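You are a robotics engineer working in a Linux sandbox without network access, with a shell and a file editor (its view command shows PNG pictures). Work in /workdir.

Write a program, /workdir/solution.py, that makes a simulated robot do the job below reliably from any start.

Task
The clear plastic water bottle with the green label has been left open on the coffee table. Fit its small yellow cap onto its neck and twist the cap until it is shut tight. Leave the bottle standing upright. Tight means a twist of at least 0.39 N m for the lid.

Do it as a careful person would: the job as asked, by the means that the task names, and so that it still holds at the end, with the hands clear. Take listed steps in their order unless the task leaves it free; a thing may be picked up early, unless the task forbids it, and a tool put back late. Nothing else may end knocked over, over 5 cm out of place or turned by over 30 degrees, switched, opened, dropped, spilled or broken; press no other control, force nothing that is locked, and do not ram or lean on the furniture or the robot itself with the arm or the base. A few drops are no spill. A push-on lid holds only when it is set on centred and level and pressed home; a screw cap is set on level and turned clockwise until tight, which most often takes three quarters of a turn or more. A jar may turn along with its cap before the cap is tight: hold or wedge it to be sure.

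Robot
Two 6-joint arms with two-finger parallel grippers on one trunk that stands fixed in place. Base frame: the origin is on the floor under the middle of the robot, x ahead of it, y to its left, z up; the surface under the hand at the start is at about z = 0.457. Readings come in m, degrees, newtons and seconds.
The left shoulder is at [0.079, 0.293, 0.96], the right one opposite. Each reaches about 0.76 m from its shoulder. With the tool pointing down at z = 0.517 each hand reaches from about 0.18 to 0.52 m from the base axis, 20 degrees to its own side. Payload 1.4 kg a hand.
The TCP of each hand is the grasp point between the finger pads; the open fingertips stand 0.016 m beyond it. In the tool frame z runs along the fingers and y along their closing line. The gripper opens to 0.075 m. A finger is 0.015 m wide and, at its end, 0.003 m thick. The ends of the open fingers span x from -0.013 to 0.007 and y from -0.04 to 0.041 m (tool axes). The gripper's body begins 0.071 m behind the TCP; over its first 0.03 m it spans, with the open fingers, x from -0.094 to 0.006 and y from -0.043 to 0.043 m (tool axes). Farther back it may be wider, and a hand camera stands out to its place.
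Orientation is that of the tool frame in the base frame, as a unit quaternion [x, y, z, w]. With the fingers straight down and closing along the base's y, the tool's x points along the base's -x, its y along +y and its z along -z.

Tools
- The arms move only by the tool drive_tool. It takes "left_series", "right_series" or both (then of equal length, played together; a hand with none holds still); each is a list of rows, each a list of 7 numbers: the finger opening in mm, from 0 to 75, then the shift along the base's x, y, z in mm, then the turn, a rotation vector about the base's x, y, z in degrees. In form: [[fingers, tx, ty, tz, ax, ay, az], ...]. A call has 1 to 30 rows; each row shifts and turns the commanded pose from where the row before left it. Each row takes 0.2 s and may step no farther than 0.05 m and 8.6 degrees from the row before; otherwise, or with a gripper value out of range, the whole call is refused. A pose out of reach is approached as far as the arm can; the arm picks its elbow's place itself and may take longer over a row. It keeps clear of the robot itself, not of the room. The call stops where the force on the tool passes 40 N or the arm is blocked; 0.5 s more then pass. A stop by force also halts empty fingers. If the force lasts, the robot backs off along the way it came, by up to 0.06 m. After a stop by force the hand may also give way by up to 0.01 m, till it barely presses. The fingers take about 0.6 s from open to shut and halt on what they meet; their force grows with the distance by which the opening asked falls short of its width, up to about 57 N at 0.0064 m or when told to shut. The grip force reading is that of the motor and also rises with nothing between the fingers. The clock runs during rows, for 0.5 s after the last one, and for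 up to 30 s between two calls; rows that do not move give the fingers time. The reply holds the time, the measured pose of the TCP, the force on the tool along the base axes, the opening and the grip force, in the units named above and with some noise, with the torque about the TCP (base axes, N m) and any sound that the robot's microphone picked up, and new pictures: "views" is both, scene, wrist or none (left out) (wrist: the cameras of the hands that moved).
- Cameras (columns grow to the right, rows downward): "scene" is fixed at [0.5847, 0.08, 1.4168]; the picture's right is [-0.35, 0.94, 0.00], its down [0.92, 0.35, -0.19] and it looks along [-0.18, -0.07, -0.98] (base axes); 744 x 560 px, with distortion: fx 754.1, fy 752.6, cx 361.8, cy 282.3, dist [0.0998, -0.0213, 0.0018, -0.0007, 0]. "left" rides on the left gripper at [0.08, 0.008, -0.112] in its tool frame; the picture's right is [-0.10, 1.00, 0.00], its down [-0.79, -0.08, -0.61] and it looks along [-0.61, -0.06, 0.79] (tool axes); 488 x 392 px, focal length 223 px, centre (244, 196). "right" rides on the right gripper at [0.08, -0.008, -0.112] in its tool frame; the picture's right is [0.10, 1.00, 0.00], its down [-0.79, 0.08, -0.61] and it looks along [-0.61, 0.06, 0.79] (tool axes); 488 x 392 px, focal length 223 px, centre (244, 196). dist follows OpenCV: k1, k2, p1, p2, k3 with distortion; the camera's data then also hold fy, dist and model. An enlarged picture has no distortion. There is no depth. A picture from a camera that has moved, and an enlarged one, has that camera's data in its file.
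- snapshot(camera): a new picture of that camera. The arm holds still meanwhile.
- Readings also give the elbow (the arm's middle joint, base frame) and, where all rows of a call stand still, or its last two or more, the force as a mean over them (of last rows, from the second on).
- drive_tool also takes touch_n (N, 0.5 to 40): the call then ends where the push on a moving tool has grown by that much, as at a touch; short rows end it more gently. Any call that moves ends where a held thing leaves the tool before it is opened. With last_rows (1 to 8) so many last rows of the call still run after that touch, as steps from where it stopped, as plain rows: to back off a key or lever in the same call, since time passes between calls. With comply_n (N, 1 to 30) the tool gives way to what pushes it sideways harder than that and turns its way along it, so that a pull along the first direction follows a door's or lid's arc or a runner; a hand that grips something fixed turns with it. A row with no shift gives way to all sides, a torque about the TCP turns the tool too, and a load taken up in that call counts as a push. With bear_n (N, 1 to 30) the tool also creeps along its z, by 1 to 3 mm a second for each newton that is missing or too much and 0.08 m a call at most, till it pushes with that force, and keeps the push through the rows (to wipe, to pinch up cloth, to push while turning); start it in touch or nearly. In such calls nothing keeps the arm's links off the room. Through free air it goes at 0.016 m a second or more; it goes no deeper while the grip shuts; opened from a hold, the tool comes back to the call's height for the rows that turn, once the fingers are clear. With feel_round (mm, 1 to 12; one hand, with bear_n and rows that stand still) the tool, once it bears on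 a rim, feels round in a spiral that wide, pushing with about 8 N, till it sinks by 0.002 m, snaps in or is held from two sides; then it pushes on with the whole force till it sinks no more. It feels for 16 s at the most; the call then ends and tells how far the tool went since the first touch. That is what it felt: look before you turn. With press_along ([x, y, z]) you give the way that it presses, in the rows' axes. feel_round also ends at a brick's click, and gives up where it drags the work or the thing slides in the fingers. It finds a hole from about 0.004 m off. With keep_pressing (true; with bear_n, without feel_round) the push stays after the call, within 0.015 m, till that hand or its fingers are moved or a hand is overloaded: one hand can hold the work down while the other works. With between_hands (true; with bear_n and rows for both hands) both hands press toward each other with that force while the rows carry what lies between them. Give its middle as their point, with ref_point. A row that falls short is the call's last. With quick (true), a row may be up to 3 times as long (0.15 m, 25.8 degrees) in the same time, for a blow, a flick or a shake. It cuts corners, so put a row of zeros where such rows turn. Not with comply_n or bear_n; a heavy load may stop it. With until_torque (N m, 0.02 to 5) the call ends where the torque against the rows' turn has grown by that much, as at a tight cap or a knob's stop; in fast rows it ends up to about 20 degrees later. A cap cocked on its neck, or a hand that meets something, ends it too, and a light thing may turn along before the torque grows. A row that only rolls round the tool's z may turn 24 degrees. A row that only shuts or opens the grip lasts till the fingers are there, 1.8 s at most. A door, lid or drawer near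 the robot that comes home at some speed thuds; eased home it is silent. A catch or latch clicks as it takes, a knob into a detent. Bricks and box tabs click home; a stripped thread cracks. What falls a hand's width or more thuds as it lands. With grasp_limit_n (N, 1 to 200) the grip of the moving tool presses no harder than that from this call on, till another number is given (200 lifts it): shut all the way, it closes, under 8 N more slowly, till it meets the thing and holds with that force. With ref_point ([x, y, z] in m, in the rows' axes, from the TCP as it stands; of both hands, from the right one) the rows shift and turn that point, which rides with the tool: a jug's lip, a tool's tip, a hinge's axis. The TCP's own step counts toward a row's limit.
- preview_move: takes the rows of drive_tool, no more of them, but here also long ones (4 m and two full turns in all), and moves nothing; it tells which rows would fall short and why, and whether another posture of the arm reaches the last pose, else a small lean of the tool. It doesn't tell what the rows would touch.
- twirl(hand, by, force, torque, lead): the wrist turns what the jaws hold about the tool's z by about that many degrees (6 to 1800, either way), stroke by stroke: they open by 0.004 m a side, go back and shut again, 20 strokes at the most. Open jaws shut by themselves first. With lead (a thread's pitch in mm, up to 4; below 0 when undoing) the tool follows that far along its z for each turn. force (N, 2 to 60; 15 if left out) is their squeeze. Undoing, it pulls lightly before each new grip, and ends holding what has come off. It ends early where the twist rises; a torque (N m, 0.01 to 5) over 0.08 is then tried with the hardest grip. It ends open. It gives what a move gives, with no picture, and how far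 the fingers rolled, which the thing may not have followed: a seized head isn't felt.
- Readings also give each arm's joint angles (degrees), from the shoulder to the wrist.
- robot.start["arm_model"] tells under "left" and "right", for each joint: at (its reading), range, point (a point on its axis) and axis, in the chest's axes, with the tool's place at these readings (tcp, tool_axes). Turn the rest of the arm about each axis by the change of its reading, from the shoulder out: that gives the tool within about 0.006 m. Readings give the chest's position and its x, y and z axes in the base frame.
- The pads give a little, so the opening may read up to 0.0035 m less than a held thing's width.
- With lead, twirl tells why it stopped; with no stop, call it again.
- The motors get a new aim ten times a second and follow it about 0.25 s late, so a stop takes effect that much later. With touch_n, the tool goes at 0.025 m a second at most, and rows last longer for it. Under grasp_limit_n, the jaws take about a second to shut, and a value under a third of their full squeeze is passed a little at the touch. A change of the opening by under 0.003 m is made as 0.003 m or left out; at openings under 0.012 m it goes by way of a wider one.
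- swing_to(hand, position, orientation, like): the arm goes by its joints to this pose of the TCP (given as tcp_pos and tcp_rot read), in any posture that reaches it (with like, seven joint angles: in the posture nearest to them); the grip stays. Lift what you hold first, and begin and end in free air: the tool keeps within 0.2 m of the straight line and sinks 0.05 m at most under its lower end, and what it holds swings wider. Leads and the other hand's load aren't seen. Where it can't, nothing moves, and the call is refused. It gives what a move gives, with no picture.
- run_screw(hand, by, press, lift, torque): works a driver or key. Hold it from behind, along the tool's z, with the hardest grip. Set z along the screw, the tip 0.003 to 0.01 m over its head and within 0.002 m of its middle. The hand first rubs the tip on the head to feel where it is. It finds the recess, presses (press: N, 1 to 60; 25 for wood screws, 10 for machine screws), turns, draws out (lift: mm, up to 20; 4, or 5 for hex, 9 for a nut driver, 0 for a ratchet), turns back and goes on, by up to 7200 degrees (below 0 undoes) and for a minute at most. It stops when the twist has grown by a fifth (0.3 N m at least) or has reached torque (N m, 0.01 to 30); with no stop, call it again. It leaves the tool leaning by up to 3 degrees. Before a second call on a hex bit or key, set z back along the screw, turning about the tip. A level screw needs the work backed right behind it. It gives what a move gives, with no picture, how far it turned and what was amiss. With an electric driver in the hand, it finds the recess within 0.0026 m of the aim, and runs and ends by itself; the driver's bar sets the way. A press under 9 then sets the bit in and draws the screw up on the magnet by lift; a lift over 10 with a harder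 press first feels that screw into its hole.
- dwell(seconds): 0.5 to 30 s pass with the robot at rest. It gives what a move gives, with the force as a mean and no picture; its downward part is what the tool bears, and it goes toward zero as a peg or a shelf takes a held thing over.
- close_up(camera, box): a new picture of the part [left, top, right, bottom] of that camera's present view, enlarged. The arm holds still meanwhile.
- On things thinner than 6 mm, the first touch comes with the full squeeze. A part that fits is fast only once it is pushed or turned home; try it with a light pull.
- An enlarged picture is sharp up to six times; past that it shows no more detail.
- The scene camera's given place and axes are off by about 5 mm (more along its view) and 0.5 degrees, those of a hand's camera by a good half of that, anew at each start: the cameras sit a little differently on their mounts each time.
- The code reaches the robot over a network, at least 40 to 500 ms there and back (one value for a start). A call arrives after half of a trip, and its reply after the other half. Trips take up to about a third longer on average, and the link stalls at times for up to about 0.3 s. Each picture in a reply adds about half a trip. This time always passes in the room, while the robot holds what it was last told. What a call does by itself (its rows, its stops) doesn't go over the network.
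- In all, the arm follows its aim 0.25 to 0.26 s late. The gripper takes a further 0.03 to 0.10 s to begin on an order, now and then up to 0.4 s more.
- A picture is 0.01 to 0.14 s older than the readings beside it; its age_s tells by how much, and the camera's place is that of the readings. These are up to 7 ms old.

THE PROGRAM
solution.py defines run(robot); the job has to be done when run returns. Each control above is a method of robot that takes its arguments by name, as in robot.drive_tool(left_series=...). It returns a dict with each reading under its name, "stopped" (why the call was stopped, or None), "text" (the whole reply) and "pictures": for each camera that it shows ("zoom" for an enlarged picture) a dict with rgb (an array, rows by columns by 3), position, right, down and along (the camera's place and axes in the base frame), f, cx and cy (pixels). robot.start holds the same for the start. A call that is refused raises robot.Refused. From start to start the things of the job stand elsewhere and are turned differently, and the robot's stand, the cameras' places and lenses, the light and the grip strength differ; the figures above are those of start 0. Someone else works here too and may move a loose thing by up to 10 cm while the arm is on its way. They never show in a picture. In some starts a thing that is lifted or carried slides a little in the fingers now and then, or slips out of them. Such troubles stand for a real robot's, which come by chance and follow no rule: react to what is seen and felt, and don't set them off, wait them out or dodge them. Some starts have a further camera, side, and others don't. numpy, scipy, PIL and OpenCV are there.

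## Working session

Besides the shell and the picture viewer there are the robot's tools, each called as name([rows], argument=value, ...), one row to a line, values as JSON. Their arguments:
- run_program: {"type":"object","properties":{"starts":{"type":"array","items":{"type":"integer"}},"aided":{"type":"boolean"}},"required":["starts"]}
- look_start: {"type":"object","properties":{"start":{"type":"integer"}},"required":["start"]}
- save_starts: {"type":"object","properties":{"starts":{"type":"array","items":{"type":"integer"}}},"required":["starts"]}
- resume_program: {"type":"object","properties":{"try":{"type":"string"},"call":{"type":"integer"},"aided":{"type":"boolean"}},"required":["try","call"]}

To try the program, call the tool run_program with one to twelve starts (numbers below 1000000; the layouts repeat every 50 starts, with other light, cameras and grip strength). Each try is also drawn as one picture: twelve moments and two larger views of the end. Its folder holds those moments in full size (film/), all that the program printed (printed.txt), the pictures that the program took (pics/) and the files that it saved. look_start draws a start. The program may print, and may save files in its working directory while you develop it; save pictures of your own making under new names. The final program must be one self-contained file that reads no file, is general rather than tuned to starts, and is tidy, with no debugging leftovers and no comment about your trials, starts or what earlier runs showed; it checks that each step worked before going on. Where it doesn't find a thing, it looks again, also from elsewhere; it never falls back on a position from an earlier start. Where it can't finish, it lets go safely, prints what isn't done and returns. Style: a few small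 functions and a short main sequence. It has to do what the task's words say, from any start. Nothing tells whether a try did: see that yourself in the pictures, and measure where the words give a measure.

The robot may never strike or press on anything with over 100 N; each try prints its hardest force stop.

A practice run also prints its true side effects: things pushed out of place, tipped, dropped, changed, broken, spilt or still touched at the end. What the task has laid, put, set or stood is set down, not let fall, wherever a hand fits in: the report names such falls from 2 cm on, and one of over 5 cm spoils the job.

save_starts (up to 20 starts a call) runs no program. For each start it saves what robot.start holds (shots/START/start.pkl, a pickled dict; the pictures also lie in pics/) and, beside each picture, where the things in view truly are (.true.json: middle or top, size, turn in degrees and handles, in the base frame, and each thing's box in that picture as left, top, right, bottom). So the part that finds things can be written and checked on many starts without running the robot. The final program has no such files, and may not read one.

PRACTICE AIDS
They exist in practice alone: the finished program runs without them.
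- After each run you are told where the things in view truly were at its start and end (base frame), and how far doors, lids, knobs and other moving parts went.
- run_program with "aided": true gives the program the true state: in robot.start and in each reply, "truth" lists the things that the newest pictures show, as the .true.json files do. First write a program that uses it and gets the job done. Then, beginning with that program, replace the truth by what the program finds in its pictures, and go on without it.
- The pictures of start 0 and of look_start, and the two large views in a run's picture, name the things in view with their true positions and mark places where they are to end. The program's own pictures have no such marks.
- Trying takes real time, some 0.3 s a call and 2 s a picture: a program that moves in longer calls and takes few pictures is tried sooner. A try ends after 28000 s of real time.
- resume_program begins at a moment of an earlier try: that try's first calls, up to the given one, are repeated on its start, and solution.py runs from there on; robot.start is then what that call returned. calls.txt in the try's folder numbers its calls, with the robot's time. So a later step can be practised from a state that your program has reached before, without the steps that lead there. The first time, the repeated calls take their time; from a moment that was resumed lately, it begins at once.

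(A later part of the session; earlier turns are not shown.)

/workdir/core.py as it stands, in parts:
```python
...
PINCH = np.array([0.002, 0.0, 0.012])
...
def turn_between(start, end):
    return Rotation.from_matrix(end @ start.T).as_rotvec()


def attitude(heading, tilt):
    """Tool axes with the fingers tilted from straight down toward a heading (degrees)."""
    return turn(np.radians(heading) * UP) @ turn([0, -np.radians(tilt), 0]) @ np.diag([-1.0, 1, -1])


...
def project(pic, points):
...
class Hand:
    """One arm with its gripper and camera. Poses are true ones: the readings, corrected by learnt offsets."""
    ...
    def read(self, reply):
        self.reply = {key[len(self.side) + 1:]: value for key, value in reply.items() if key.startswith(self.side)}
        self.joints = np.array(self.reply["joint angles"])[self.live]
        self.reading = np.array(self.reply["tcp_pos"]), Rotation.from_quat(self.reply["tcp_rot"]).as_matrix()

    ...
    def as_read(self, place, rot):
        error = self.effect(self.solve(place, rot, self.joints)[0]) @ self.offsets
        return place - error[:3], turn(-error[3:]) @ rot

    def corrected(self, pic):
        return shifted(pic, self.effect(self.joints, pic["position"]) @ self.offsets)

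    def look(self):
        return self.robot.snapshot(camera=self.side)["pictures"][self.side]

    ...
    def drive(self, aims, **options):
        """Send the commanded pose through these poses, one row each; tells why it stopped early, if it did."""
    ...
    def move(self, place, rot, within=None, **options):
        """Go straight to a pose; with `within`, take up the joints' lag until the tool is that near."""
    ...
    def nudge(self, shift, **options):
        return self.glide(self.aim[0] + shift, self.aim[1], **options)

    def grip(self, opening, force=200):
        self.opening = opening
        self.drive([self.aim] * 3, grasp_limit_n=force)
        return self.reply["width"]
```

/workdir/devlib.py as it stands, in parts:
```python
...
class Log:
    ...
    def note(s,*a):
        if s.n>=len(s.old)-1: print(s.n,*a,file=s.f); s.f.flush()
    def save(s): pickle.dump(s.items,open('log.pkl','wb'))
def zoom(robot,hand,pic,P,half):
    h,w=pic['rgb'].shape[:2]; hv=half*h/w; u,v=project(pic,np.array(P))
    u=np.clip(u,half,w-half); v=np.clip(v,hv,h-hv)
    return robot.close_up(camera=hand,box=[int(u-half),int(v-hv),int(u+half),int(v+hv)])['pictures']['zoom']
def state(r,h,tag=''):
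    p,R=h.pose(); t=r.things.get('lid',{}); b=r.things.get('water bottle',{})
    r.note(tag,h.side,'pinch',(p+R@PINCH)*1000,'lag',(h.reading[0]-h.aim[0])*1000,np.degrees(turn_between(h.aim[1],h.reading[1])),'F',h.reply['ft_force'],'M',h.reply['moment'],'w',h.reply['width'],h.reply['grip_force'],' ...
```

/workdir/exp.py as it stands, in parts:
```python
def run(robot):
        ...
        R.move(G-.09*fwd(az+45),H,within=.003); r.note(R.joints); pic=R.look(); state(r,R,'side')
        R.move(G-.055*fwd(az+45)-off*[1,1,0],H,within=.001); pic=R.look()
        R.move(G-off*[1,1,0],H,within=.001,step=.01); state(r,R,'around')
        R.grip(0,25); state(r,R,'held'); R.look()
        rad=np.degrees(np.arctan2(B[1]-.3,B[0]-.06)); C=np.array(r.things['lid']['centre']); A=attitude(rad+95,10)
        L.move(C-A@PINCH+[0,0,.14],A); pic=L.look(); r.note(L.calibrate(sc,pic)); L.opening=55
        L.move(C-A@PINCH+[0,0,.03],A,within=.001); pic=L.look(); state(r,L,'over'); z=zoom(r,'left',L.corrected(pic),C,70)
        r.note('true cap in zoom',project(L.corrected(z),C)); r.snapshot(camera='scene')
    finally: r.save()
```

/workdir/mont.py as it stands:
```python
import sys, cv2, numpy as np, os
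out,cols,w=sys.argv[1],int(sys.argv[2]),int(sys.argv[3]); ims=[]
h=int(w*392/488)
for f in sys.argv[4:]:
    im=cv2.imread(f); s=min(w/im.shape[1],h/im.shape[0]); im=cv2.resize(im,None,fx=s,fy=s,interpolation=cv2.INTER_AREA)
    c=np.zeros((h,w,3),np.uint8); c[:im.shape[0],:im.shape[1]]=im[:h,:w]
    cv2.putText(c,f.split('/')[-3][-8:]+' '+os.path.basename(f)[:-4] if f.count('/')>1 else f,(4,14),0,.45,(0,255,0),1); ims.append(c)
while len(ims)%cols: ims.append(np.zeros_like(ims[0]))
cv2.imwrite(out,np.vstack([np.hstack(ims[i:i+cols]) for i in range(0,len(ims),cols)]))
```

View /workdir/m.png

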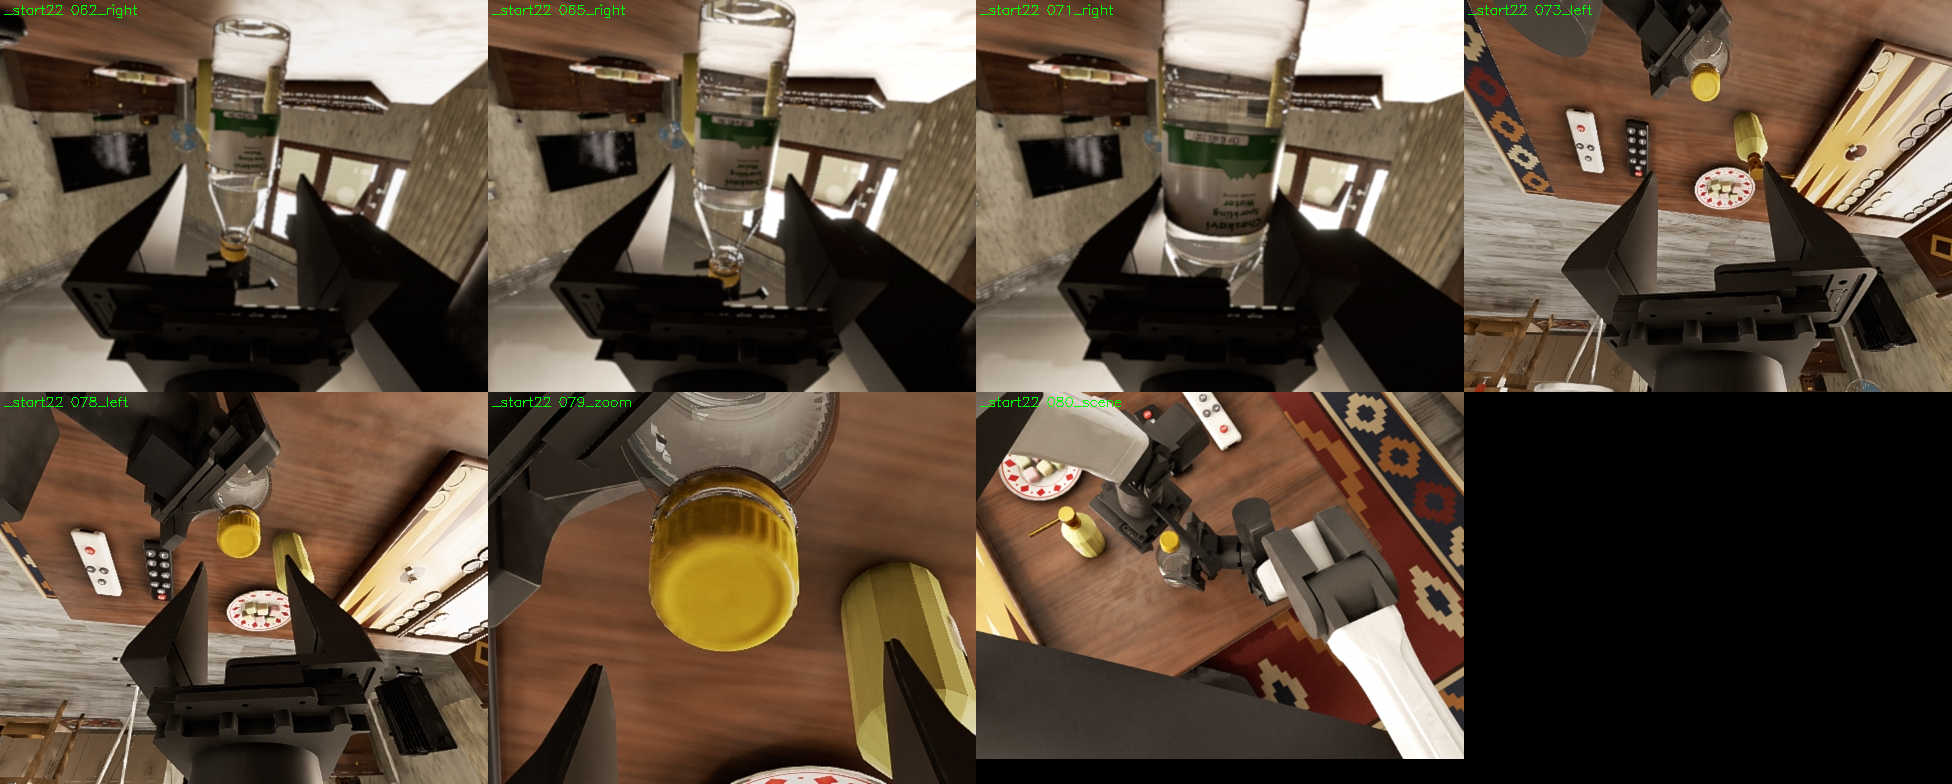

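```bash
cd /workdir; python3 - <<'E'
s=open('exp.py').read()
s=s.replace("    finally: r.save()\n",'''        for stroke in range(3):
            C=np.array(r.things['lid']['centre']); A=attitude(rad+95,10)
            L.move(C-A@PINCH+[0,0,.01],A,within=.001)
            L.move(C-A@PINCH+[0,0,.001],A,within=.001); state(r,L,'at')
            L.grip(0,30); state(r,L,'grip')
            if stroke==0: pic=L.look(); zoom(r,'left',L.corrected(pic),C,60)
            az=rad+95; hit=False
            for k in range(8):
                aims=[]
                for j in range(3):
                    az-=7.9; C=C-[0,0,.003*8/360]; A=attitude(az,10); aims.append(L.as_read(C-A@PINCH,A))
                st=L.drive(aims); state(r,L,'turn %d'%az); r.note('        R M',R.reply['moment'] if 0 else r.out['right_moment'])
                if L.reply['moment'][2]>.6 or L.reply['moment'][2]<-.6: hit=True; break
            pic=L.look(); zoom(r,'left',L.corrected(pic),C,60)
            L.grip(55); state(r,L,'open')
            if hit: break
            L.nudge(np.array([0,0,.025]))
            L.drive([L.as_read(C-attitude(a,10)@PINCH+[0,0,.025],attitude(a,10)) for a in np.linspace(az,rad+95,27)])
    finally: r.save()
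''')
open('exp.py','w').write(s)
E
echo "007_start22 68" > replay.txt; cat core.py devlib.py exp.py > solution.py
```

```text
(no output)
```

resume_program(try="runs/007_start22", call=68, aided=true)

```text
start 22: the program ran to its end; ended at 123 s after 44 calls; force stops 0; side effects: water bottle is still touched; picture: runs/008_start22/film.png
truly, at the start (base frame, m): water bottle middle [0.369, 0.1, 0.563], turned -6.0 degrees; cologne pump middle [0.381, 0.298, 0.621], slid to -0.0 (shut 0.0, open 0.014); lid middle [0.516, -0.049, 0.463], turned -135.0 degrees; lemon cologne bottle middle [0.389, 0.29, 0.526], turned -135.0 degrees
truly, at the end (base frame, m): water bottle middle [0.372, 0.104, 0.564], turned -7.0 degrees; lid middle [0.371, 0.109, 0.668], turned -23.0 degrees; lemon cologne bottle middle [0.389, 0.29, 0.526], turned -135.0 degrees; cologne pump middle [0.381, 0.298, 0.621], slid to -0.0 (shut 0.0, open 0.014); television remote channel three key middle [0.588, 0.167, 0.477], slid to -0.0 (shut 0.0, open 0.003); television remote channel four key middle [0.605, 0.15, 0.477], slid to -0.0 (shut 0.0, open 0.003); television remote channel one key middle [0.605, 0.184, 0.477], slid to -0.0 (shut 0.0, open 0.003); television remote channel two key middle [0.622, 0.167, 0.477], slid to -0.0 (shut 0.0, open 0.003); television remote softer key middle [0.626, 0.205, 0.477], slid to -0.0 (shut 0.0, open 0.003); television remote last channel key middle [0.643, 0.188, 0.477], slid to -0.0 (shut 0.0, open 0.003); television remote middle [0.643, 0.205, 0.466], turned -45.0 degrees; television remote louder key middle [0.649, 0.228, 0.477], slid to -0.0 (shut 0.0, open 0.003); television remote next channel key middle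 [0.666, 0.211, 0.477], slid to -0.0 (shut 0.0, open 0.003); backgammon checker middle [0.153, 0.334, 0.469], turned -135.0 degrees; backgammon checker middle [0.128, 0.309, 0.469], turned -135.0 degrees; air conditioner remote power key middle [0.693, 0.085, 0.477], slid to -0.0 (shut 0.0, open 0.003)
truly, parts that move: cologne pump slides from 0 (shut) to 14 (open) mm: -0 at the start, -0 to -0 on the way, -0 at the end; television remote channel three key slides from 0 (shut) to 3 (open) mm: -0 at the start, -0 to -0 on the way, -0 at the end; television remote channel four key slides from 0 (shut) to 3 (open) mm: -0 at the start, -0 to -0 on the way, -0 at the end; television remote channel one key slides from 0 (shut) to 3 (open) mm: -0 at the start, -0 to -0 on the way, -0 at the end; television remote channel two key slides from 0 (shut) to 3 (open) mm: -0 at the start, -0 to -0 on the way, -0 at the end; television remote softer key slides from 0 (shut) to 3 (open) mm: -0 at the start, -0 to -0 on the way, -0 at the end; television remote last channel key slides from 0 (shut) to 3 (open) mm: -0 at the start, -0 to -0 on the way, -0 at the end; television remote louder key slides from 0 (shut) to 3 (open) mm: -0 at the start, -0 to -0 on the way, -0 at the end
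```

```bash
cd /workdir; d=$(ls -d runs/* | tail -1); cat $d/notes.txt | cut -c1-260 | sed 's/left pinch//; s/{} bot/bot/' | awk '/R M/{printf " R%s%s%s\n",$4,$5,$6; next}{printf "\n%s",$0}' | grep -v '^$'; python3 mont.py m.png 4 488 $(ls $d/pics/*zoom.png | tail -4)
```

```text
79 at  [371.1 101.4 671.3] lag [-0.4 -0.5  2.5] [-0.2 -0.1 -0.1] F [-1.7, 1.0, 2.1] M [0.04, 0.01, 0.02] w 0.0551 0.0 | lid [0.371, 0.101, 0.67] -112.0 0 bot [0.37, 0.101, 0.564] -6.0 0
80 grip  [373.6  99.8 671.5] lag [ 2.  -2.   2.6] [-0.4 -0.5 -0.1] F [-2.6, 1.4, 2.5] M [-0.03, -0.09, 0.03] w 0.0304 31.0 | lid [0.37, 0.102, 0.67] -112.0 0 bot [0.37, 0.101, 0.564] -6.0 0
83 turn 38  [374.8  97.3 671.2] lag [ 3.6 -3.6  1.5] [-0.7 -0.7  1. ] F [-4.1, 1.7, 2.4] M [0.01, 0.06, 0.11] w 0.0304 30.6 | lid [0.37, 0.102, 0.67] -135.0 0 bot [0.37, 0.101, 0.564] -6.0 0 R[-0.1,-0.04,0.05]
84 turn 14  [376.3  95.2 671. ] lag [ 5.  -5.6  1.4] [-1.2 -0.9  0.6] F [-1.1, 0.7, 1.3] M [-0.07, 0.13, 0.1] w 0.0304 31.3 | lid [0.37, 0.102, 0.67] -159.0 0 bot [0.37, 0.102, 0.564] -6.0 0 R[-0.04,-0.12,-0.02]
85 turn -9  [376.6  93.9 671.3] lag [ 5.3 -6.8  1.9] [-1.9 -0.8  0.8] F [2.0, -2.2, 1.4] M [0.0, 0.07, 0.12] w 0.0304 32.0 | lid [0.37, 0.103, 0.669] 177.0 0 bot [0.37, 0.102, 0.564] -6.0 1 R[-0.13,0.04,-0.06]
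86 turn -32  [375.   91.9 671.1] lag [ 3.8 -8.7  1.8] [-2.1 -0.5  0.8] F [-2.7, 1.2, 1.2] M [-0.16, 0.07, 0.08] w 0.0304 31.5 | lid [0.369, 0.103, 0.669] 154.0 1 bot [0.37, 0.102, 0.564] -6.0 1 R[0.09,-0.06,0.04]
87 turn -56  [373.4  90.7 670.8] lag [ 2.3 -9.8  1.7] [-2.4 -0.1  0.2] F [-0.2, -1.1, 1.5] M [-0.14, 0.19, 0.1] w 0.0304 31.3 | lid [0.369, 0.104, 0.669] 129.0 1 bot [0.37, 0.103, 0.564] -6.0 1 R[-0.13,-0.12,-0.04]
88 turn -80  [371.3  90.4 670.5] lag [  0.3 -10.2   1.6] [-2.1  0.3  0.7] F [1.1, -3.2, 2.4] M [-0.07, 0.02, 0.12] w 0.0304 31.0 | lid [0.37, 0.104, 0.669] 106.0 1 bot [0.37, 0.103, 0.564] -6.0 1 R[0.1,0.07,0.07]
89 turn -103  [368.5  90.6 670.2] lag [ -2.4 -10.    1.6] [-1.9  1.   0.5] F [-2.0, 0.0, 2.1] M [-0.07, 0.14, 0.09] w 0.0304 30.9 | lid [0.37, 0.104, 0.668] 82.0 1 bot [0.37, 0.103, 0.564] -6.0 1 R[-0.16,0.04,0.0]
90 turn -127  [366.5  91.8 670.1] lag [-4.4 -8.8  1.8] [-1.6  1.2  0.3] F [1.1, -2.9, 0.7] M [0.08, 0.13, 0.09] w 0.0304 31.4 | lid [0.37, 0.104, 0.668] 58.0 1 bot [0.37, 0.103, 0.564] -6.0 1 R[0.0,0.04,0.05]
93 open  [371.9  97.7 669.9] lag [ 0.8 -3.2  1.6] [-0.4  0.   0. ] F [0.5, 0.2, 1.2] M [-0.04, 0.05, 0.05] w 0.0543 0.0 | lid [0.369, 0.105, 0.668] 58.0 1 bot [0.37, 0.103, 0.564] -6.0 1
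104 at  [370.5 105.  668.9] lag [ 1.8 -0.9  2.2] [-0.6 -0.5  0.1] F [-4.2, 2.4, 1.4] M [-0.07, -0.01, 0.07] w 0.0543 0.1 | lid [0.37, 0.105, 0.668] 58.0 1 bot [0.37, 0.103, 0.564] -6.0 1
105 grip  [372.6 103.7 668.5] lag [ 3.8 -2.2  1.8] [-0.6 -0.8  0.2] F [0.0, -0.6, 1.9] M [0.1, 0.12, 0.02] w 0.0304 31.3 | lid [0.369, 0.105, 0.668] 58.0 1 bot [0.37, 0.103, 0.564] -6.0 1
106 turn 38  [374.4 102.8 668.7] lag [ 4.2 -2.1  1. ] [-0.5 -0.8  0.7] F [-1.2, 0.8, 0.7] M [0.12, 0.0, 0.09] w 0.0304 30.8 | lid [0.369, 0.106, 0.668] 35.0 1 bot [0.37, 0.104, 0.564] -6.0 1 R[-0.05,-0.05,0.05]
107 turn 14  [376.3 100.8 668.7] lag [ 5.9 -4.1  1.1] [-1.2 -1.2  0.8] F [1.5, -2.1, 1.4] M [0.14, -0.02, 0.09] w 0.0304 30.7 | lid [0.369, 0.107, 0.668] 11.0 2 bot [0.37, 0.104, 0.564] -6.0 2 R[-0.08,-0.17,0.07]
108 turn -9  [377.   98.1 668.6] lag [ 6.6 -6.6  1.1] [-1.9 -1.4  3.4] F [-2.1, 0.2, 1.5] M [0.04, 0.07, 0.55] w 0.0304 31.4 | lid [0.37, 0.108, 0.668] -10.0 2 bot [0.371, 0.104, 0.564] -6.0 2 R[-0.1,-0.08,-0.34]
109 turn -32  [379.7  95.8 668.9] lag [ 9.1 -8.8  1.5] [-2.5 -1.6  4.4] F [-1.1, -0.3, 0.0] M [-0.08, -0.05, 0.63] w 0.03 28.5 | lid [0.372, 0.109, 0.668] -24.0 3 bot [0.372, 0.104, 0.564] -7.0 3 R[-0.08,-0.03,-0.45]
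112 open  [373.7 102.2 668.6] lag [ 3.5 -2.7  1.5] [-0.6 -0.3  0.5] F [-0.7, 1.1, 1.5] M [-0.06, -0.03, 0.09] w 0.0547 0.0 | lid [0.371, 0.109, 0.668] -23.0 2 bot [0.372, 0.104, 0.564] -7.0 2
```

View /workdir/m.png

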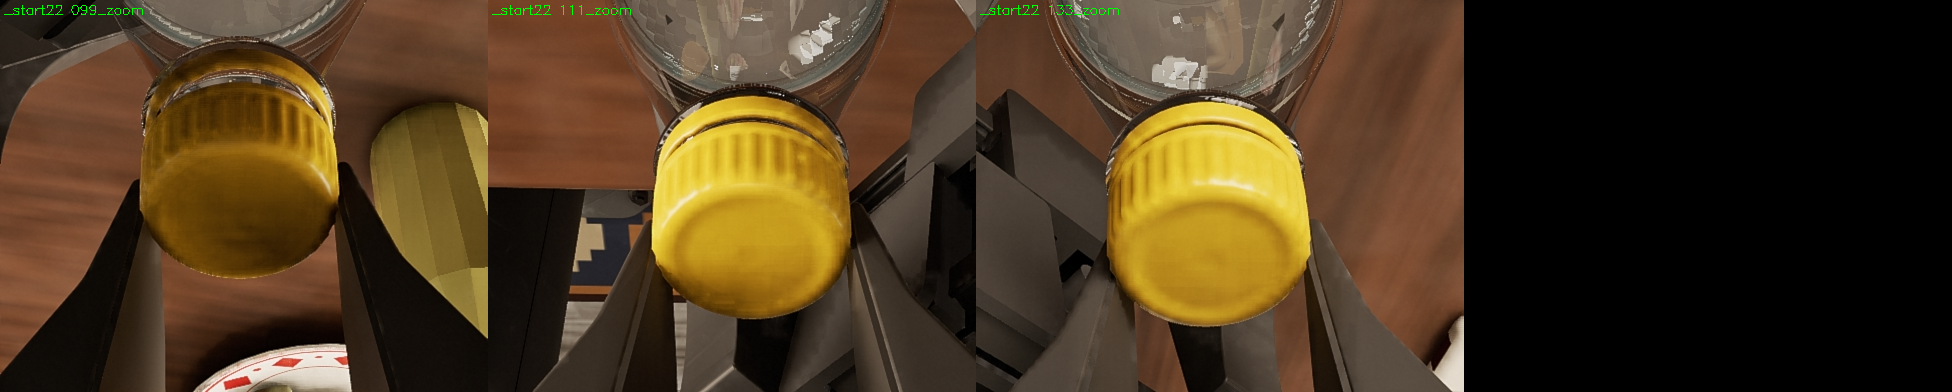

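```bash
cd /workdir; python3 - <<'E'
s=open('exp.py').read()
s=s.replace("                if L.reply['moment'][2]>.6",'''                if stroke==1 and k==1:
                    R.grip(0,45); L.grip(0,200); state(r,L,'hard')
                    for j in range(26):
                        az-=3 if j<16 else 6; A=attitude(az,10); L.drive([L.as_read(C-A@PINCH,A)])
                        t=r.things['lid']; b=r.things['water bottle']
                        r.note('az %.1f'%az,'lag %.1f'%np.degrees(turn_between(L.aim[1],L.reading[1]))[2],L.reply['moment'][2],r.out['right_moment'][2],L.reply['grip_force'],L.reply['width'],'lid',t['yaw'],t['centre'][2],'bot',b['yaw'],b['tilt'])
                    return
                if L.reply['moment'][2]>.6''')
open('exp.py','w').write(s)
E
echo "008_start22 107" > replay.txt; cat core.py devlib.py exp.py > solution.py
```

```text
(no output)
```

resume_program(try="runs/008_start22", call=107, aided=true)

```text
start 22: the program ran to its end; ended at 148 s after 28 calls; force stops 0; side effects: water bottle is still touched; water bottle/cap is still touched; picture: runs/009_start22/film.png
truly, at the start (base frame, m): water bottle middle [0.369, 0.1, 0.563], turned -6.0 degrees; cologne pump middle [0.381, 0.298, 0.621], slid to -0.0 (shut 0.0, open 0.014); lid middle [0.516, -0.049, 0.463], turned -135.0 degrees; lemon cologne bottle middle [0.389, 0.29, 0.526], turned -135.0 degrees
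truly, at the end (base frame, m): water bottle middle [0.373, 0.107, 0.565], turned -8.0 degrees; lid middle [0.372, 0.112, 0.668], turned -24.0 degrees; lemon cologne bottle middle [0.389, 0.29, 0.526], turned -135.0 degrees; cologne pump middle [0.381, 0.298, 0.621], slid to -0.0 (shut 0.0, open 0.014); television remote channel three key middle [0.588, 0.167, 0.477], slid to -0.0 (shut 0.0, open 0.003); television remote channel four key middle [0.605, 0.15, 0.477], slid to -0.0 (shut 0.0, open 0.003); television remote channel one key middle [0.605, 0.184, 0.477], slid to -0.0 (shut 0.0, open 0.003); television remote channel two key middle [0.622, 0.167, 0.477], slid to -0.0 (shut 0.0, open 0.003); television remote softer key middle [0.626, 0.205, 0.477], slid to -0.0 (shut 0.0, open 0.003); television remote last channel key middle [0.643, 0.188, 0.477], slid to -0.0 (shut 0.0, open 0.003); television remote middle [0.643, 0.205, 0.466], turned -45.0 degrees; television remote louder key middle [0.649, 0.228, 0.477], slid to -0.0 (shut 0.0, open 0.003); television remote next channel key middle [0.666, 0.211, 0.477], slid to -0.0 (shut 0.0, open 0.003); backgammon checker middle [0.153, 0.334, 0.469], turned -135.0 degrees; backgammon checker middle [0.128, 0.309, 0.469], turned -135.0 degrees; air conditioner remote power key middle [0.693, 0.085, 0.477], slid to -0.0 (shut 0.0, open 0.003)
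truly, parts that move: cologne pump slides from 0 (shut) to 14 (open) mm: -0 at the start, -0 to -0 on the way, -0 at the end; television remote channel three key slides from 0 (shut) to 3 (open) mm: -0 at the start, -0 to -0 on the way, -0 at the end; television remote channel four key slides from 0 (shut) to 3 (open) mm: -0 at the start, -0 to -0 on the way, -0 at the end; television remote channel one key slides from 0 (shut) to 3 (open) mm: -0 at the start, -0 to -0 on the way, -0 at the end; television remote channel two key slides from 0 (shut) to 3 (open) mm: -0 at the start, -0 to -0 on the way, -0 at the end; television remote softer key slides from 0 (shut) to 3 (open) mm: -0 at the start, -0 to -0 on the way, -0 at the end; television remote last channel key slides from 0 (shut) to 3 (open) mm: -0 at the start, -0 to -0 on the way, -0 at the end; television remote louder key slides from 0 (shut) to 3 (open) mm: -0 at the start, -0 to -0 on the way, -0 at the end
```

```bash
cd /workdir; d=$(ls -d runs/* | tail -1); cat $d/notes.txt | cut -c1-200
```

```text
107 turn 14 left pinch [376.3 100.8 668.7] lag [ 5.9 -4.1  1.1] [-1.2 -1.2  0.8] F [1.5, -2.1, 1.4] M [0.14, -0.02, 0.09] w 0.0304 30.7 | lid [0.369, 0.107, 0.668] 11.0 2 {} bot [0.37, 0.104, 0.564] -
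107         R M [-0.08, -0.17, 0.07]
109 hard left pinch [376.2 100.8 668.7] lag [ 5.9 -4.1  1.1] [-1.1 -1.   0.7] F [-1.4, 0.6, 1.2] M [-0.05, -0.11, 0.07] w 0.03 51.9 | lid [0.369, 0.107, 0.668] 11.0 2 {} bot [0.37, 0.104, 0.564] -6.0 
110 az 11.7 lag 0.8 0.12 0.03 51.7 0.03 lid 8.0 0.668 bot -6.0 2
111 az 8.7 lag 0.9 0.13 0.0 52.0 0.03 lid 5.0 0.668 bot -6.0 2
112 az 5.7 lag 1.4 0.2 -0.04 52.3 0.03 lid 3.0 0.668 bot -6.0 2
113 az 2.7 lag 1.8 0.28 -0.08 52.0 0.03 lid 0.0 0.668 bot -6.0 2
114 az -0.3 lag 2.4 0.33 -0.16 52.6 0.0304 lid -2.0 0.668 bot -6.0 2
115 az -3.3 lag 2.6 0.39 -0.23 51.9 0.0304 lid -5.0 0.668 bot -6.0 2
116 az -6.3 lag 3.3 0.5 -0.29 51.6 0.0304 lid -7.0 0.668 bot -6.0 2
117 az -9.3 lag 3.5 0.55 -0.29 51.3 0.03 lid -10.0 0.668 bot -7.0 2
118 az -12.3 lag 4.1 0.62 -0.37 51.4 0.03 lid -12.0 0.668 bot -7.0 2
119 az -15.3 lag 4.2 0.72 -0.51 51.6 0.03 lid -15.0 0.668 bot -7.0 2
120 az -18.3 lag 4.8 0.71 -0.47 51.5 0.03 lid -17.0 0.668 bot -7.0 2
121 az -21.3 lag 5.1 0.8 -0.57 51.7 0.03 lid -19.0 0.668 bot -7.0 2
122 az -24.3 lag 5.1 0.84 -0.56 51.5 0.03 lid -22.0 0.668 bot -7.0 2
123 az -27.3 lag 6.0 0.96 -0.72 52.1 0.03 lid -24.0 0.668 bot -7.0 2
124 az -30.3 lag 7.9 1.26 -0.97 51.4 0.03 lid -25.0 0.668 bot -8.0 2
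125 az -33.3 lag 8.9 1.41 -1.13 51.2 0.03 lid -26.0 0.668 bot -9.0 3
126 az -39.3 lag 9.9 1.57 -1.28 50.7 0.03 lid -26.0 0.668 bot -9.0 3
127 az -45.3 lag 5.6 0.83 -0.69 42.9 0.0285 lid -26.0 0.668 bot -9.0 3
128 az -51.3 lag 4.1 0.51 -0.58 44.9 0.027 lid -25.0 0.668 bot -9.0 3
129 az -57.3 lag 1.3 0.24 -0.29 51.1 0.0239 lid -25.0 0.668 bot -9.0 3
130 az -63.3 lag 0.3 0.17 -0.24 42.4 0.0201 lid -24.0 0.668 bot -8.0 3
131    STOP stopped in row 1 (left hand): the held thing left the tool; the commanded pose is now the measured one
131    TEXT ['stopped in row 1 (left hand): the held thing left the tool; the commanded pose is now the measured one']
131 az -69.3 lag 0.0 0.02 -0.07 37.7 0.0 lid -24.0 0.668 bot -8.0 3
132 az -75.3 lag -0.6 0.05 0.05 37.2 0.0 lid -24.0 0.668 bot -8.0 3
133 az -81.3 lag -0.7 0.07 0.11 37.9 0.0 lid -24.0 0.668 bot -8.0 3
134 az -87.3 lag -0.7 0.07 0.1 37.5 0.0 lid -24.0 0.668 bot -8.0 3
135 az -93.3 lag -0.4 0.09 0.15 37.1 0.0 lid -24.0 0.668 bot -8.0 3
```

```bash
cd /workdir; cp exp.py exp_phys.py; cat > exp.py <<'E'
def close_up(robot, camera, pic, points):
    height, width = pic["rgb"].shape[:2]
    pixels, size = project(pic, points), np.array([width, height])
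    half = size / 2 * np.clip((np.ptp(pixels, axis=0) / size).max(), 0.2, 1)
    middle = np.clip((pixels.min(0) + pixels.max(0)) / 2, half, size - half)
    return robot.close_up(camera=camera, box=[int(v) for v in (*(middle - half), *(middle + half))])["pictures"]["zoom"]
def run(robot):
    r=Log(robot); sc=r.start['pictures']['scene']
    try:
        L,R=Hand(r,'left'),Hand(r,'right')
        L.move(np.array([.33,.33,.85]),attitude(-35,5),views='wrist',step=.045)
        R.move(np.array([.33,-.33,.85]),attitude(50,5),views='wrist',step=.045)
        zone=np.array([[x,y,z] for x in (.22,.72) for y in (-.24,.3) for z in (.457,.66)])
        close_up(r,'scene',sc,zone)
    finally: r.save()
E
cat core.py devlib.py exp.py > solution.py
```

```text
(no output)
```

run_program(starts=[3,6,12,13,14,28])

```text
start 3: the program ran to its end; ended at 4 s after 3 calls; force stops 0; side effects: none; picture: runs/010_start3/film.png
truly, at the start (base frame, m): water bottle middle [0.593, 0.05, 0.563], turned -73.0 degrees; cologne pump middle [0.452, 0.298, 0.621], slid to -0.0 (shut 0.0, open 0.014); lemon cologne bottle middle [0.46, 0.29, 0.526], turned -135.0 degrees; television remote channel three key middle [0.659, 0.167, 0.477], slid to -0.0 (shut 0.0, open 0.003); television remote channel one key middle [0.676, 0.184, 0.477], slid to -0.0 (shut 0.0, open 0.003); television remote channel four key middle [0.676, 0.15, 0.477], slid to -0.0 (shut 0.0, open 0.003); lid middle [0.587, -0.049, 0.463], turned -135.0 degrees; television remote channel two key middle [0.693, 0.167, 0.477], slid to -0.0 (shut 0.0, open 0.003); television remote softer key middle [0.697, 0.205, 0.477], slid to -0.0 (shut 0.0, open 0.003); backgammon checker middle [0.199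, 0.309, 0.469], turned -135.0 degrees; turkish delight middle [0.611, 0.399, 0.478], turned -103.0 degrees; television remote last channel key middle [0.714, 0.188, 0.477], slid to -0.0 (shut 0.0, open 0.003); turkish delight middle [0.59, 0.42, 0.478], turned -119.0 degrees; television remote louder key middle [0.72, 0.228, 0.477], slid to -0.0 (shut 0.0, open 0.003); turkish delight middle [0.569, 0.441, 0.478], turned -135.0 degrees; television remote middle [0.714, 0.205, 0.466], turned -45.0 degrees
truly, at the end (base frame, m): water bottle middle [0.593, 0.05, 0.563], turned -73.0 degrees; cologne pump middle [0.452, 0.298, 0.621], slid to -0.0 (shut 0.0, open 0.014); lemon cologne bottle middle [0.46, 0.29, 0.526], turned -135.0 degrees; backgammon checker middle [0.224, 0.334, 0.469], turned -135.0 degrees; backgammon checker middle [0.199, 0.309, 0.469], turned -135.0 degrees; die middle [0.272, 0.484, 0.471], turned -80.0 degrees; backgammon case middle [0.266, 0.512, 0.471], turned -45.0 degrees
truly, parts that move: cologne pump slides from 0 (shut) to 14 (open) mm: -0 at the start, -0 to -0 on the way, -0 at the end; television remote channel three key slides from 0 (shut) to 3 (open) mm: -0 at the start, -0 to -0 on the way, -0 at the end; television remote channel one key slides from 0 (shut) to 3 (open) mm: -0 at the start, -0 to -0 on the way, -0 at the end; television remote channel four key slides from 0 (shut) to 3 (open) mm: -0 at the start, -0 to -0 on the way, -0 at the end; television remote channel two key slides from 0 (shut) to 3 (open) mm: -0 at the start, -0 to -0 on the way, -0 at the end; television remote softer key slides from 0 (shut) to 3 (open) mm: -0 at the start, -0 to -0 on the way, -0 at the end; television remote last channel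 key slides from 0 (shut) to 3 (open) mm: -0 at the start, -0 to -0 on the way, -0 at the end; television remote louder key slides from 0 (shut) to 3 (open) mm: -0 at the start, -0 to -0 on the way, -0 at the end

start 6: the program ran to its end; ended at 4 s after 3 calls; force stops 0; side effects: none; picture: runs/010_start6/film.png
truly, at the start (base frame, m): water bottle middle [0.26, -0.047, 0.563], turned -22.0 degrees; cologne pump middle [0.345, 0.263, 0.621], slid to -0.0 (shut 0.0, open 0.014); lemon cologne bottle middle [0.354, 0.255, 0.526], turned -135.0 degrees; television remote channel three key middle [0.553, 0.132, 0.477], slid to -0.0 (shut 0.0, open 0.003); television remote channel four key middle [0.57, 0.115, 0.477], slid to -0.0 (shut 0.0, open 0.003); television remote channel one key middle [0.57, 0.148, 0.477], slid to -0.0 (shut 0.0, open 0.003); television remote channel two key middle [0.587, 0.132, 0.477], slid to -0.0 (shut 0.0, open 0.003); television remote softer key middle [0.591, 0.17, 0.477], slid to -0.0 (shut 0.0, open 0.003); lid middle [0.481, -0.085, 0.463], turned -135.0 degrees; television remote last channel key middle [0.608, 0.153, 0.477], slid to -0.0 (shut 0.0, open 0.003); television remote louder key middle [0.614, 0.192, 0.477], slid to -0.0 (shut 0.0, open 0.003); television remote middle [0.608, 0.17, 0.466], turned -45.0 degrees; television remote next channel key middle [0.631, 0.175, 0.477], slid to -0.0 (shut 0.0, open 0.003); television remote mute key middle [0.637, 0.199, 0.477], slid to -0.0 (shut 0.0, open 0.003); air conditioner remote power key middle [0.658, 0.049, 0.477], slid to -0.0 (shut 0.0, open 0.003); turkish delight middle [0.505, 0.363, 0.478], turned -103.0 degrees
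truly, at the end (base frame, m): water bottle middle [0.26, -0.047, 0.563], turned -22.0 degrees; cologne pump middle [0.345, 0.263, 0.621], slid to -0.0 (shut 0.0, open 0.014); lemon cologne bottle middle [0.354, 0.255, 0.526], turned -135.0 degrees; turkish delight middle [0.462, 0.406, 0.478], turned -135.0 degrees; turkish delight middle [0.484, 0.385, 0.478], turned -119.0 degrees; turkish delight middle [0.505, 0.363, 0.478], turned -103.0 degrees; turkish delight middle [0.485, 0.429, 0.478], turned -127.0 degrees; turkish delight middle [0.506, 0.407, 0.478], turned -111.0 degrees; meze plate middle [0.495, 0.396, 0.47], turned -135.0 degrees; backgammon checker middle [0.338, 0.519, 0.469], turned -135.0 degrees; turkish delight middle [0.528, 0.386, 0.478], turned -96.0 degrees; die middle [0.166, 0.449, 0.471], turned -80.0 degrees; backgammon checker middle [0.118, 0.299, 0.469], turned -135.0 degrees; backgammon checker middle [0.363, 0.544, 0.469], turned -135.0 degrees; backgammon case middle [0.16, 0.477, 0.471], turned -45.0 degrees; backgammon checker middle [0.093, 0.274, 0.469], turned -135.0 degrees
truly, parts that move: cologne pump slides from 0 (shut) to 14 (open) mm: -0 at the start, -0 to -0 on the way, -0 at the end; television remote channel three key slides from 0 (shut) to 3 (open) mm: -0 at the start, -0 to -0 on the way, -0 at the end; television remote channel four key slides from 0 (shut) to 3 (open) mm: -0 at the start, -0 to -0 on the way, -0 at the end; television remote channel one key slides from 0 (shut) to 3 (open) mm: -0 at the start, -0 to -0 on the way, -0 at the end; television remote channel two key slides from 0 (shut) to 3 (open) mm: -0 at the start, -0 to -0 on the way, -0 at the end; television remote softer key slides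 from 0 (shut) to 3 (open) mm: -0 at the start, -0 to -0 on the way, -0 at the end; television remote last channel key slides from 0 (shut) to 3 (open) mm: -0 at the start, -0 to -0 on the way, -0 at the end; television remote louder key slides from 0 (shut) to 3 (open) mm: -0 at the start, -0 to -0 on the way, -0 at the end

start 12: the program ran to its end; ended at 5 s after 3 calls; force stops 0; side effects: none; picture: runs/010_start12/film.png
truly, at the start (base frame, m): water bottle middle [0.398, 0.197, 0.563], turned 124.0 degrees; lid middle [0.53, -0.1, 0.463], turned 180.0 degrees; cologne pump middle [0.68, 0.241, 0.621], slid to -0.0 (shut 0.0, open 0.014); backgammon checker middle [0.509, 0.428, 0.469], turned 180.0 degrees
truly, at the end (base frame, m): water bottle middle [0.398, 0.197, 0.563], turned 124.0 degrees; cologne pump middle [0.68, 0.241, 0.621], slid to -0.0 (shut 0.0, open 0.014); backgammon checker middle [0.509, 0.428, 0.469], turned 180.0 degrees; backgammon checker middle [0.544, 0.428, 0.469], turned 180.0 degrees
truly, parts that move: cologne pump slides from 0 (shut) to 14 (open) mm: -0 at the start, -0 to -0 on the way, -0 at the end

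start 13: the program ran to its end; ended at 4 s after 3 calls; force stops 0; side effects: none; picture: runs/010_start13/film.png
truly, at the start (base frame, m): water bottle middle [0.391, 0.12, 0.563], turned -134.0 degrees; cologne pump middle [0.63, 0.191, 0.621], slid to -0.0 (shut 0.0, open 0.014); lid middle [0.48, -0.15, 0.463], turned 180.0 degrees; lemon cologne bottle middle [0.63, 0.18, 0.526], turned 180.0 degrees; backgammon checker middle [0.459, 0.378, 0.469], turned 180.0 degrees; backgammon checker middle [0.494, 0.378, 0.469], turned 180.0 degrees
truly, at the end (base frame, m): water bottle middle [0.391, 0.12, 0.563], turned -134.0 degrees; cologne pump middle [0.63, 0.191, 0.621], slid to -0.0 (shut 0.0, open 0.014); backgammon checker middle [0.459, 0.378, 0.469], turned 180.0 degrees; backgammon checker middle [0.494, 0.378, 0.469], turned 180.0 degrees; lid middle [0.48, -0.15, 0.463], turned 180.0 degrees
truly, parts that move: cologne pump slides from 0 (shut) to 14 (open) mm: -0 at the start, -0 to -0 on the way, -0 at the end

start 14: the program ran to its end; ended at 5 s after 3 calls; force stops 0; side effects: none; picture: runs/010_start14/film.png
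truly, at the start (base frame, m): water bottle middle [0.47, 0.207, 0.563], turned -21.0 degrees; cologne pump middle [0.381, 0.369, 0.621], slid to -0.0 (shut 0.0, open 0.014); lemon cologne bottle middle [0.389, 0.361, 0.526], turned -135.0 degrees; television remote channel three key middle [0.588, 0.238, 0.477], slid to -0.0 (shut 0.0, open 0.003); television remote channel one key middle [0.605, 0.255, 0.477], slid to -0.0 (shut 0.0, open 0.003); television remote channel four key middle [0.605, 0.221, 0.477], slid to -0.0 (shut 0.0, open 0.003); television remote channel two key middle [0.622, 0.238, 0.477], slid to -0.0 (shut 0.0, open 0.003); television remote softer key middle [0.626, 0.276, 0.477], slid to -0.0 (shut 0.0, open 0.003)
truly, at the end (base frame, m): water bottle middle [0.47, 0.207, 0.563], turned -21.0 degrees; cologne pump middle [0.381, 0.369, 0.621], slid to -0.0 (shut 0.0, open 0.014); lemon cologne bottle middle [0.389, 0.361, 0.526], turned -135.0 degrees; backgammon checker middle [0.153, 0.405, 0.469], turned -135.0 degrees; backgammon checker middle [0.128, 0.38, 0.469], turned -135.0 degrees; turkish delight middle [0.498, 0.512, 0.478], turned -135.0 degrees; turkish delight middle [0.519, 0.491, 0.478], turned -119.0 degrees; turkish delight middle [0.54, 0.47, 0.478], turned -103.0 degrees
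truly, parts that move: cologne pump slides from 0 (shut) to 14 (open) mm: -0 at the start, -0 to -0 on the way, -0 at the end; television remote channel three key slides from 0 (shut) to 3 (open) mm: -0 at the start, -0 to -0 on the way, -0 at the end; television remote channel one key slides from 0 (shut) to 3 (open) mm: -0 at the start, -0 to -0 on the way, -0 at the end; television remote channel four key slides from 0 (shut) to 3 (open) mm: -0 at the start, -0 to -0 on the way, -0 at the end; television remote channel two key slides from 0 (shut) to 3 (open) mm: -0 at the start, -0 to -0 on the way, -0 at the end; television remote softer key slides from 0 (shut) to 3 (open) mm: -0 at the start, -0 to -0 on the way, -0 at the end

start 28: the program ran to its end; ended at 4 s after 3 calls; force stops 0; side effects: none; picture: runs/010_start28/film.png
truly, at the start (base frame, m): water bottle middle [0.46, -0.071, 0.563], turned -29.0 degrees; cologne pump middle [0.416, 0.263, 0.621], slid to -0.0 (shut 0.0, open 0.014); lemon cologne bottle middle [0.424, 0.255, 0.526], turned -135.0 degrees; lid middle [0.552, -0.085, 0.463], turned -135.0 degrees; television remote channel three key middle [0.624, 0.132, 0.477], slid to -0.0 (shut 0.0, open 0.003)
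truly, at the end (base frame, m): water bottle middle [0.46, -0.071, 0.563], turned -29.0 degrees; cologne pump middle [0.416, 0.263, 0.621], slid to -0.0 (shut 0.0, open 0.014); lemon cologne bottle middle [0.424, 0.255, 0.526], turned -135.0 degrees; die middle [0.237, 0.449, 0.471], turned -80.0 degrees; backgammon checker middle [0.188, 0.299, 0.469], turned -135.0 degrees; backgammon checker middle [0.163, 0.274, 0.469], turned -135.0 degrees; die middle [0.233, 0.488, 0.471], turned -115.0 degrees; backgammon case middle [0.231, 0.477, 0.471], turned -45.0 degrees; turkish delight middle [0.533, 0.406, 0.478], turned -135.0 degrees; backgammon checker middle [0.409, 0.519, 0.469], turned -135.0 degrees; turkish delight middle [0.554, 0.385, 0.478], turned -119.0 degrees; turkish delight middle [0.556, 0.429, 0.478], turned -127.0 degrees; turkish delight middle [0.576, 0.363, 0.478], turned -103.0 degrees; backgammon checker middle [0.433, 0.544, 0.469], turned -135.0 degrees
truly, parts that move: cologne pump slides from 0 (shut) to 14 (open) mm: -0 at the start, -0 to -0 on the way, -0 at the end; television remote channel three key slides from 0 (shut) to 3 (open) mm: -0 at the start, -0 to -0 on the way, -0 at the end
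```

```bash
cd /workdir; python3 mont.py m.png 6 326 $(for k in zoom left right; do ls runs/010_*/pics/*$k.png | grep -v 000_; done)
```

```text
(no output)
```

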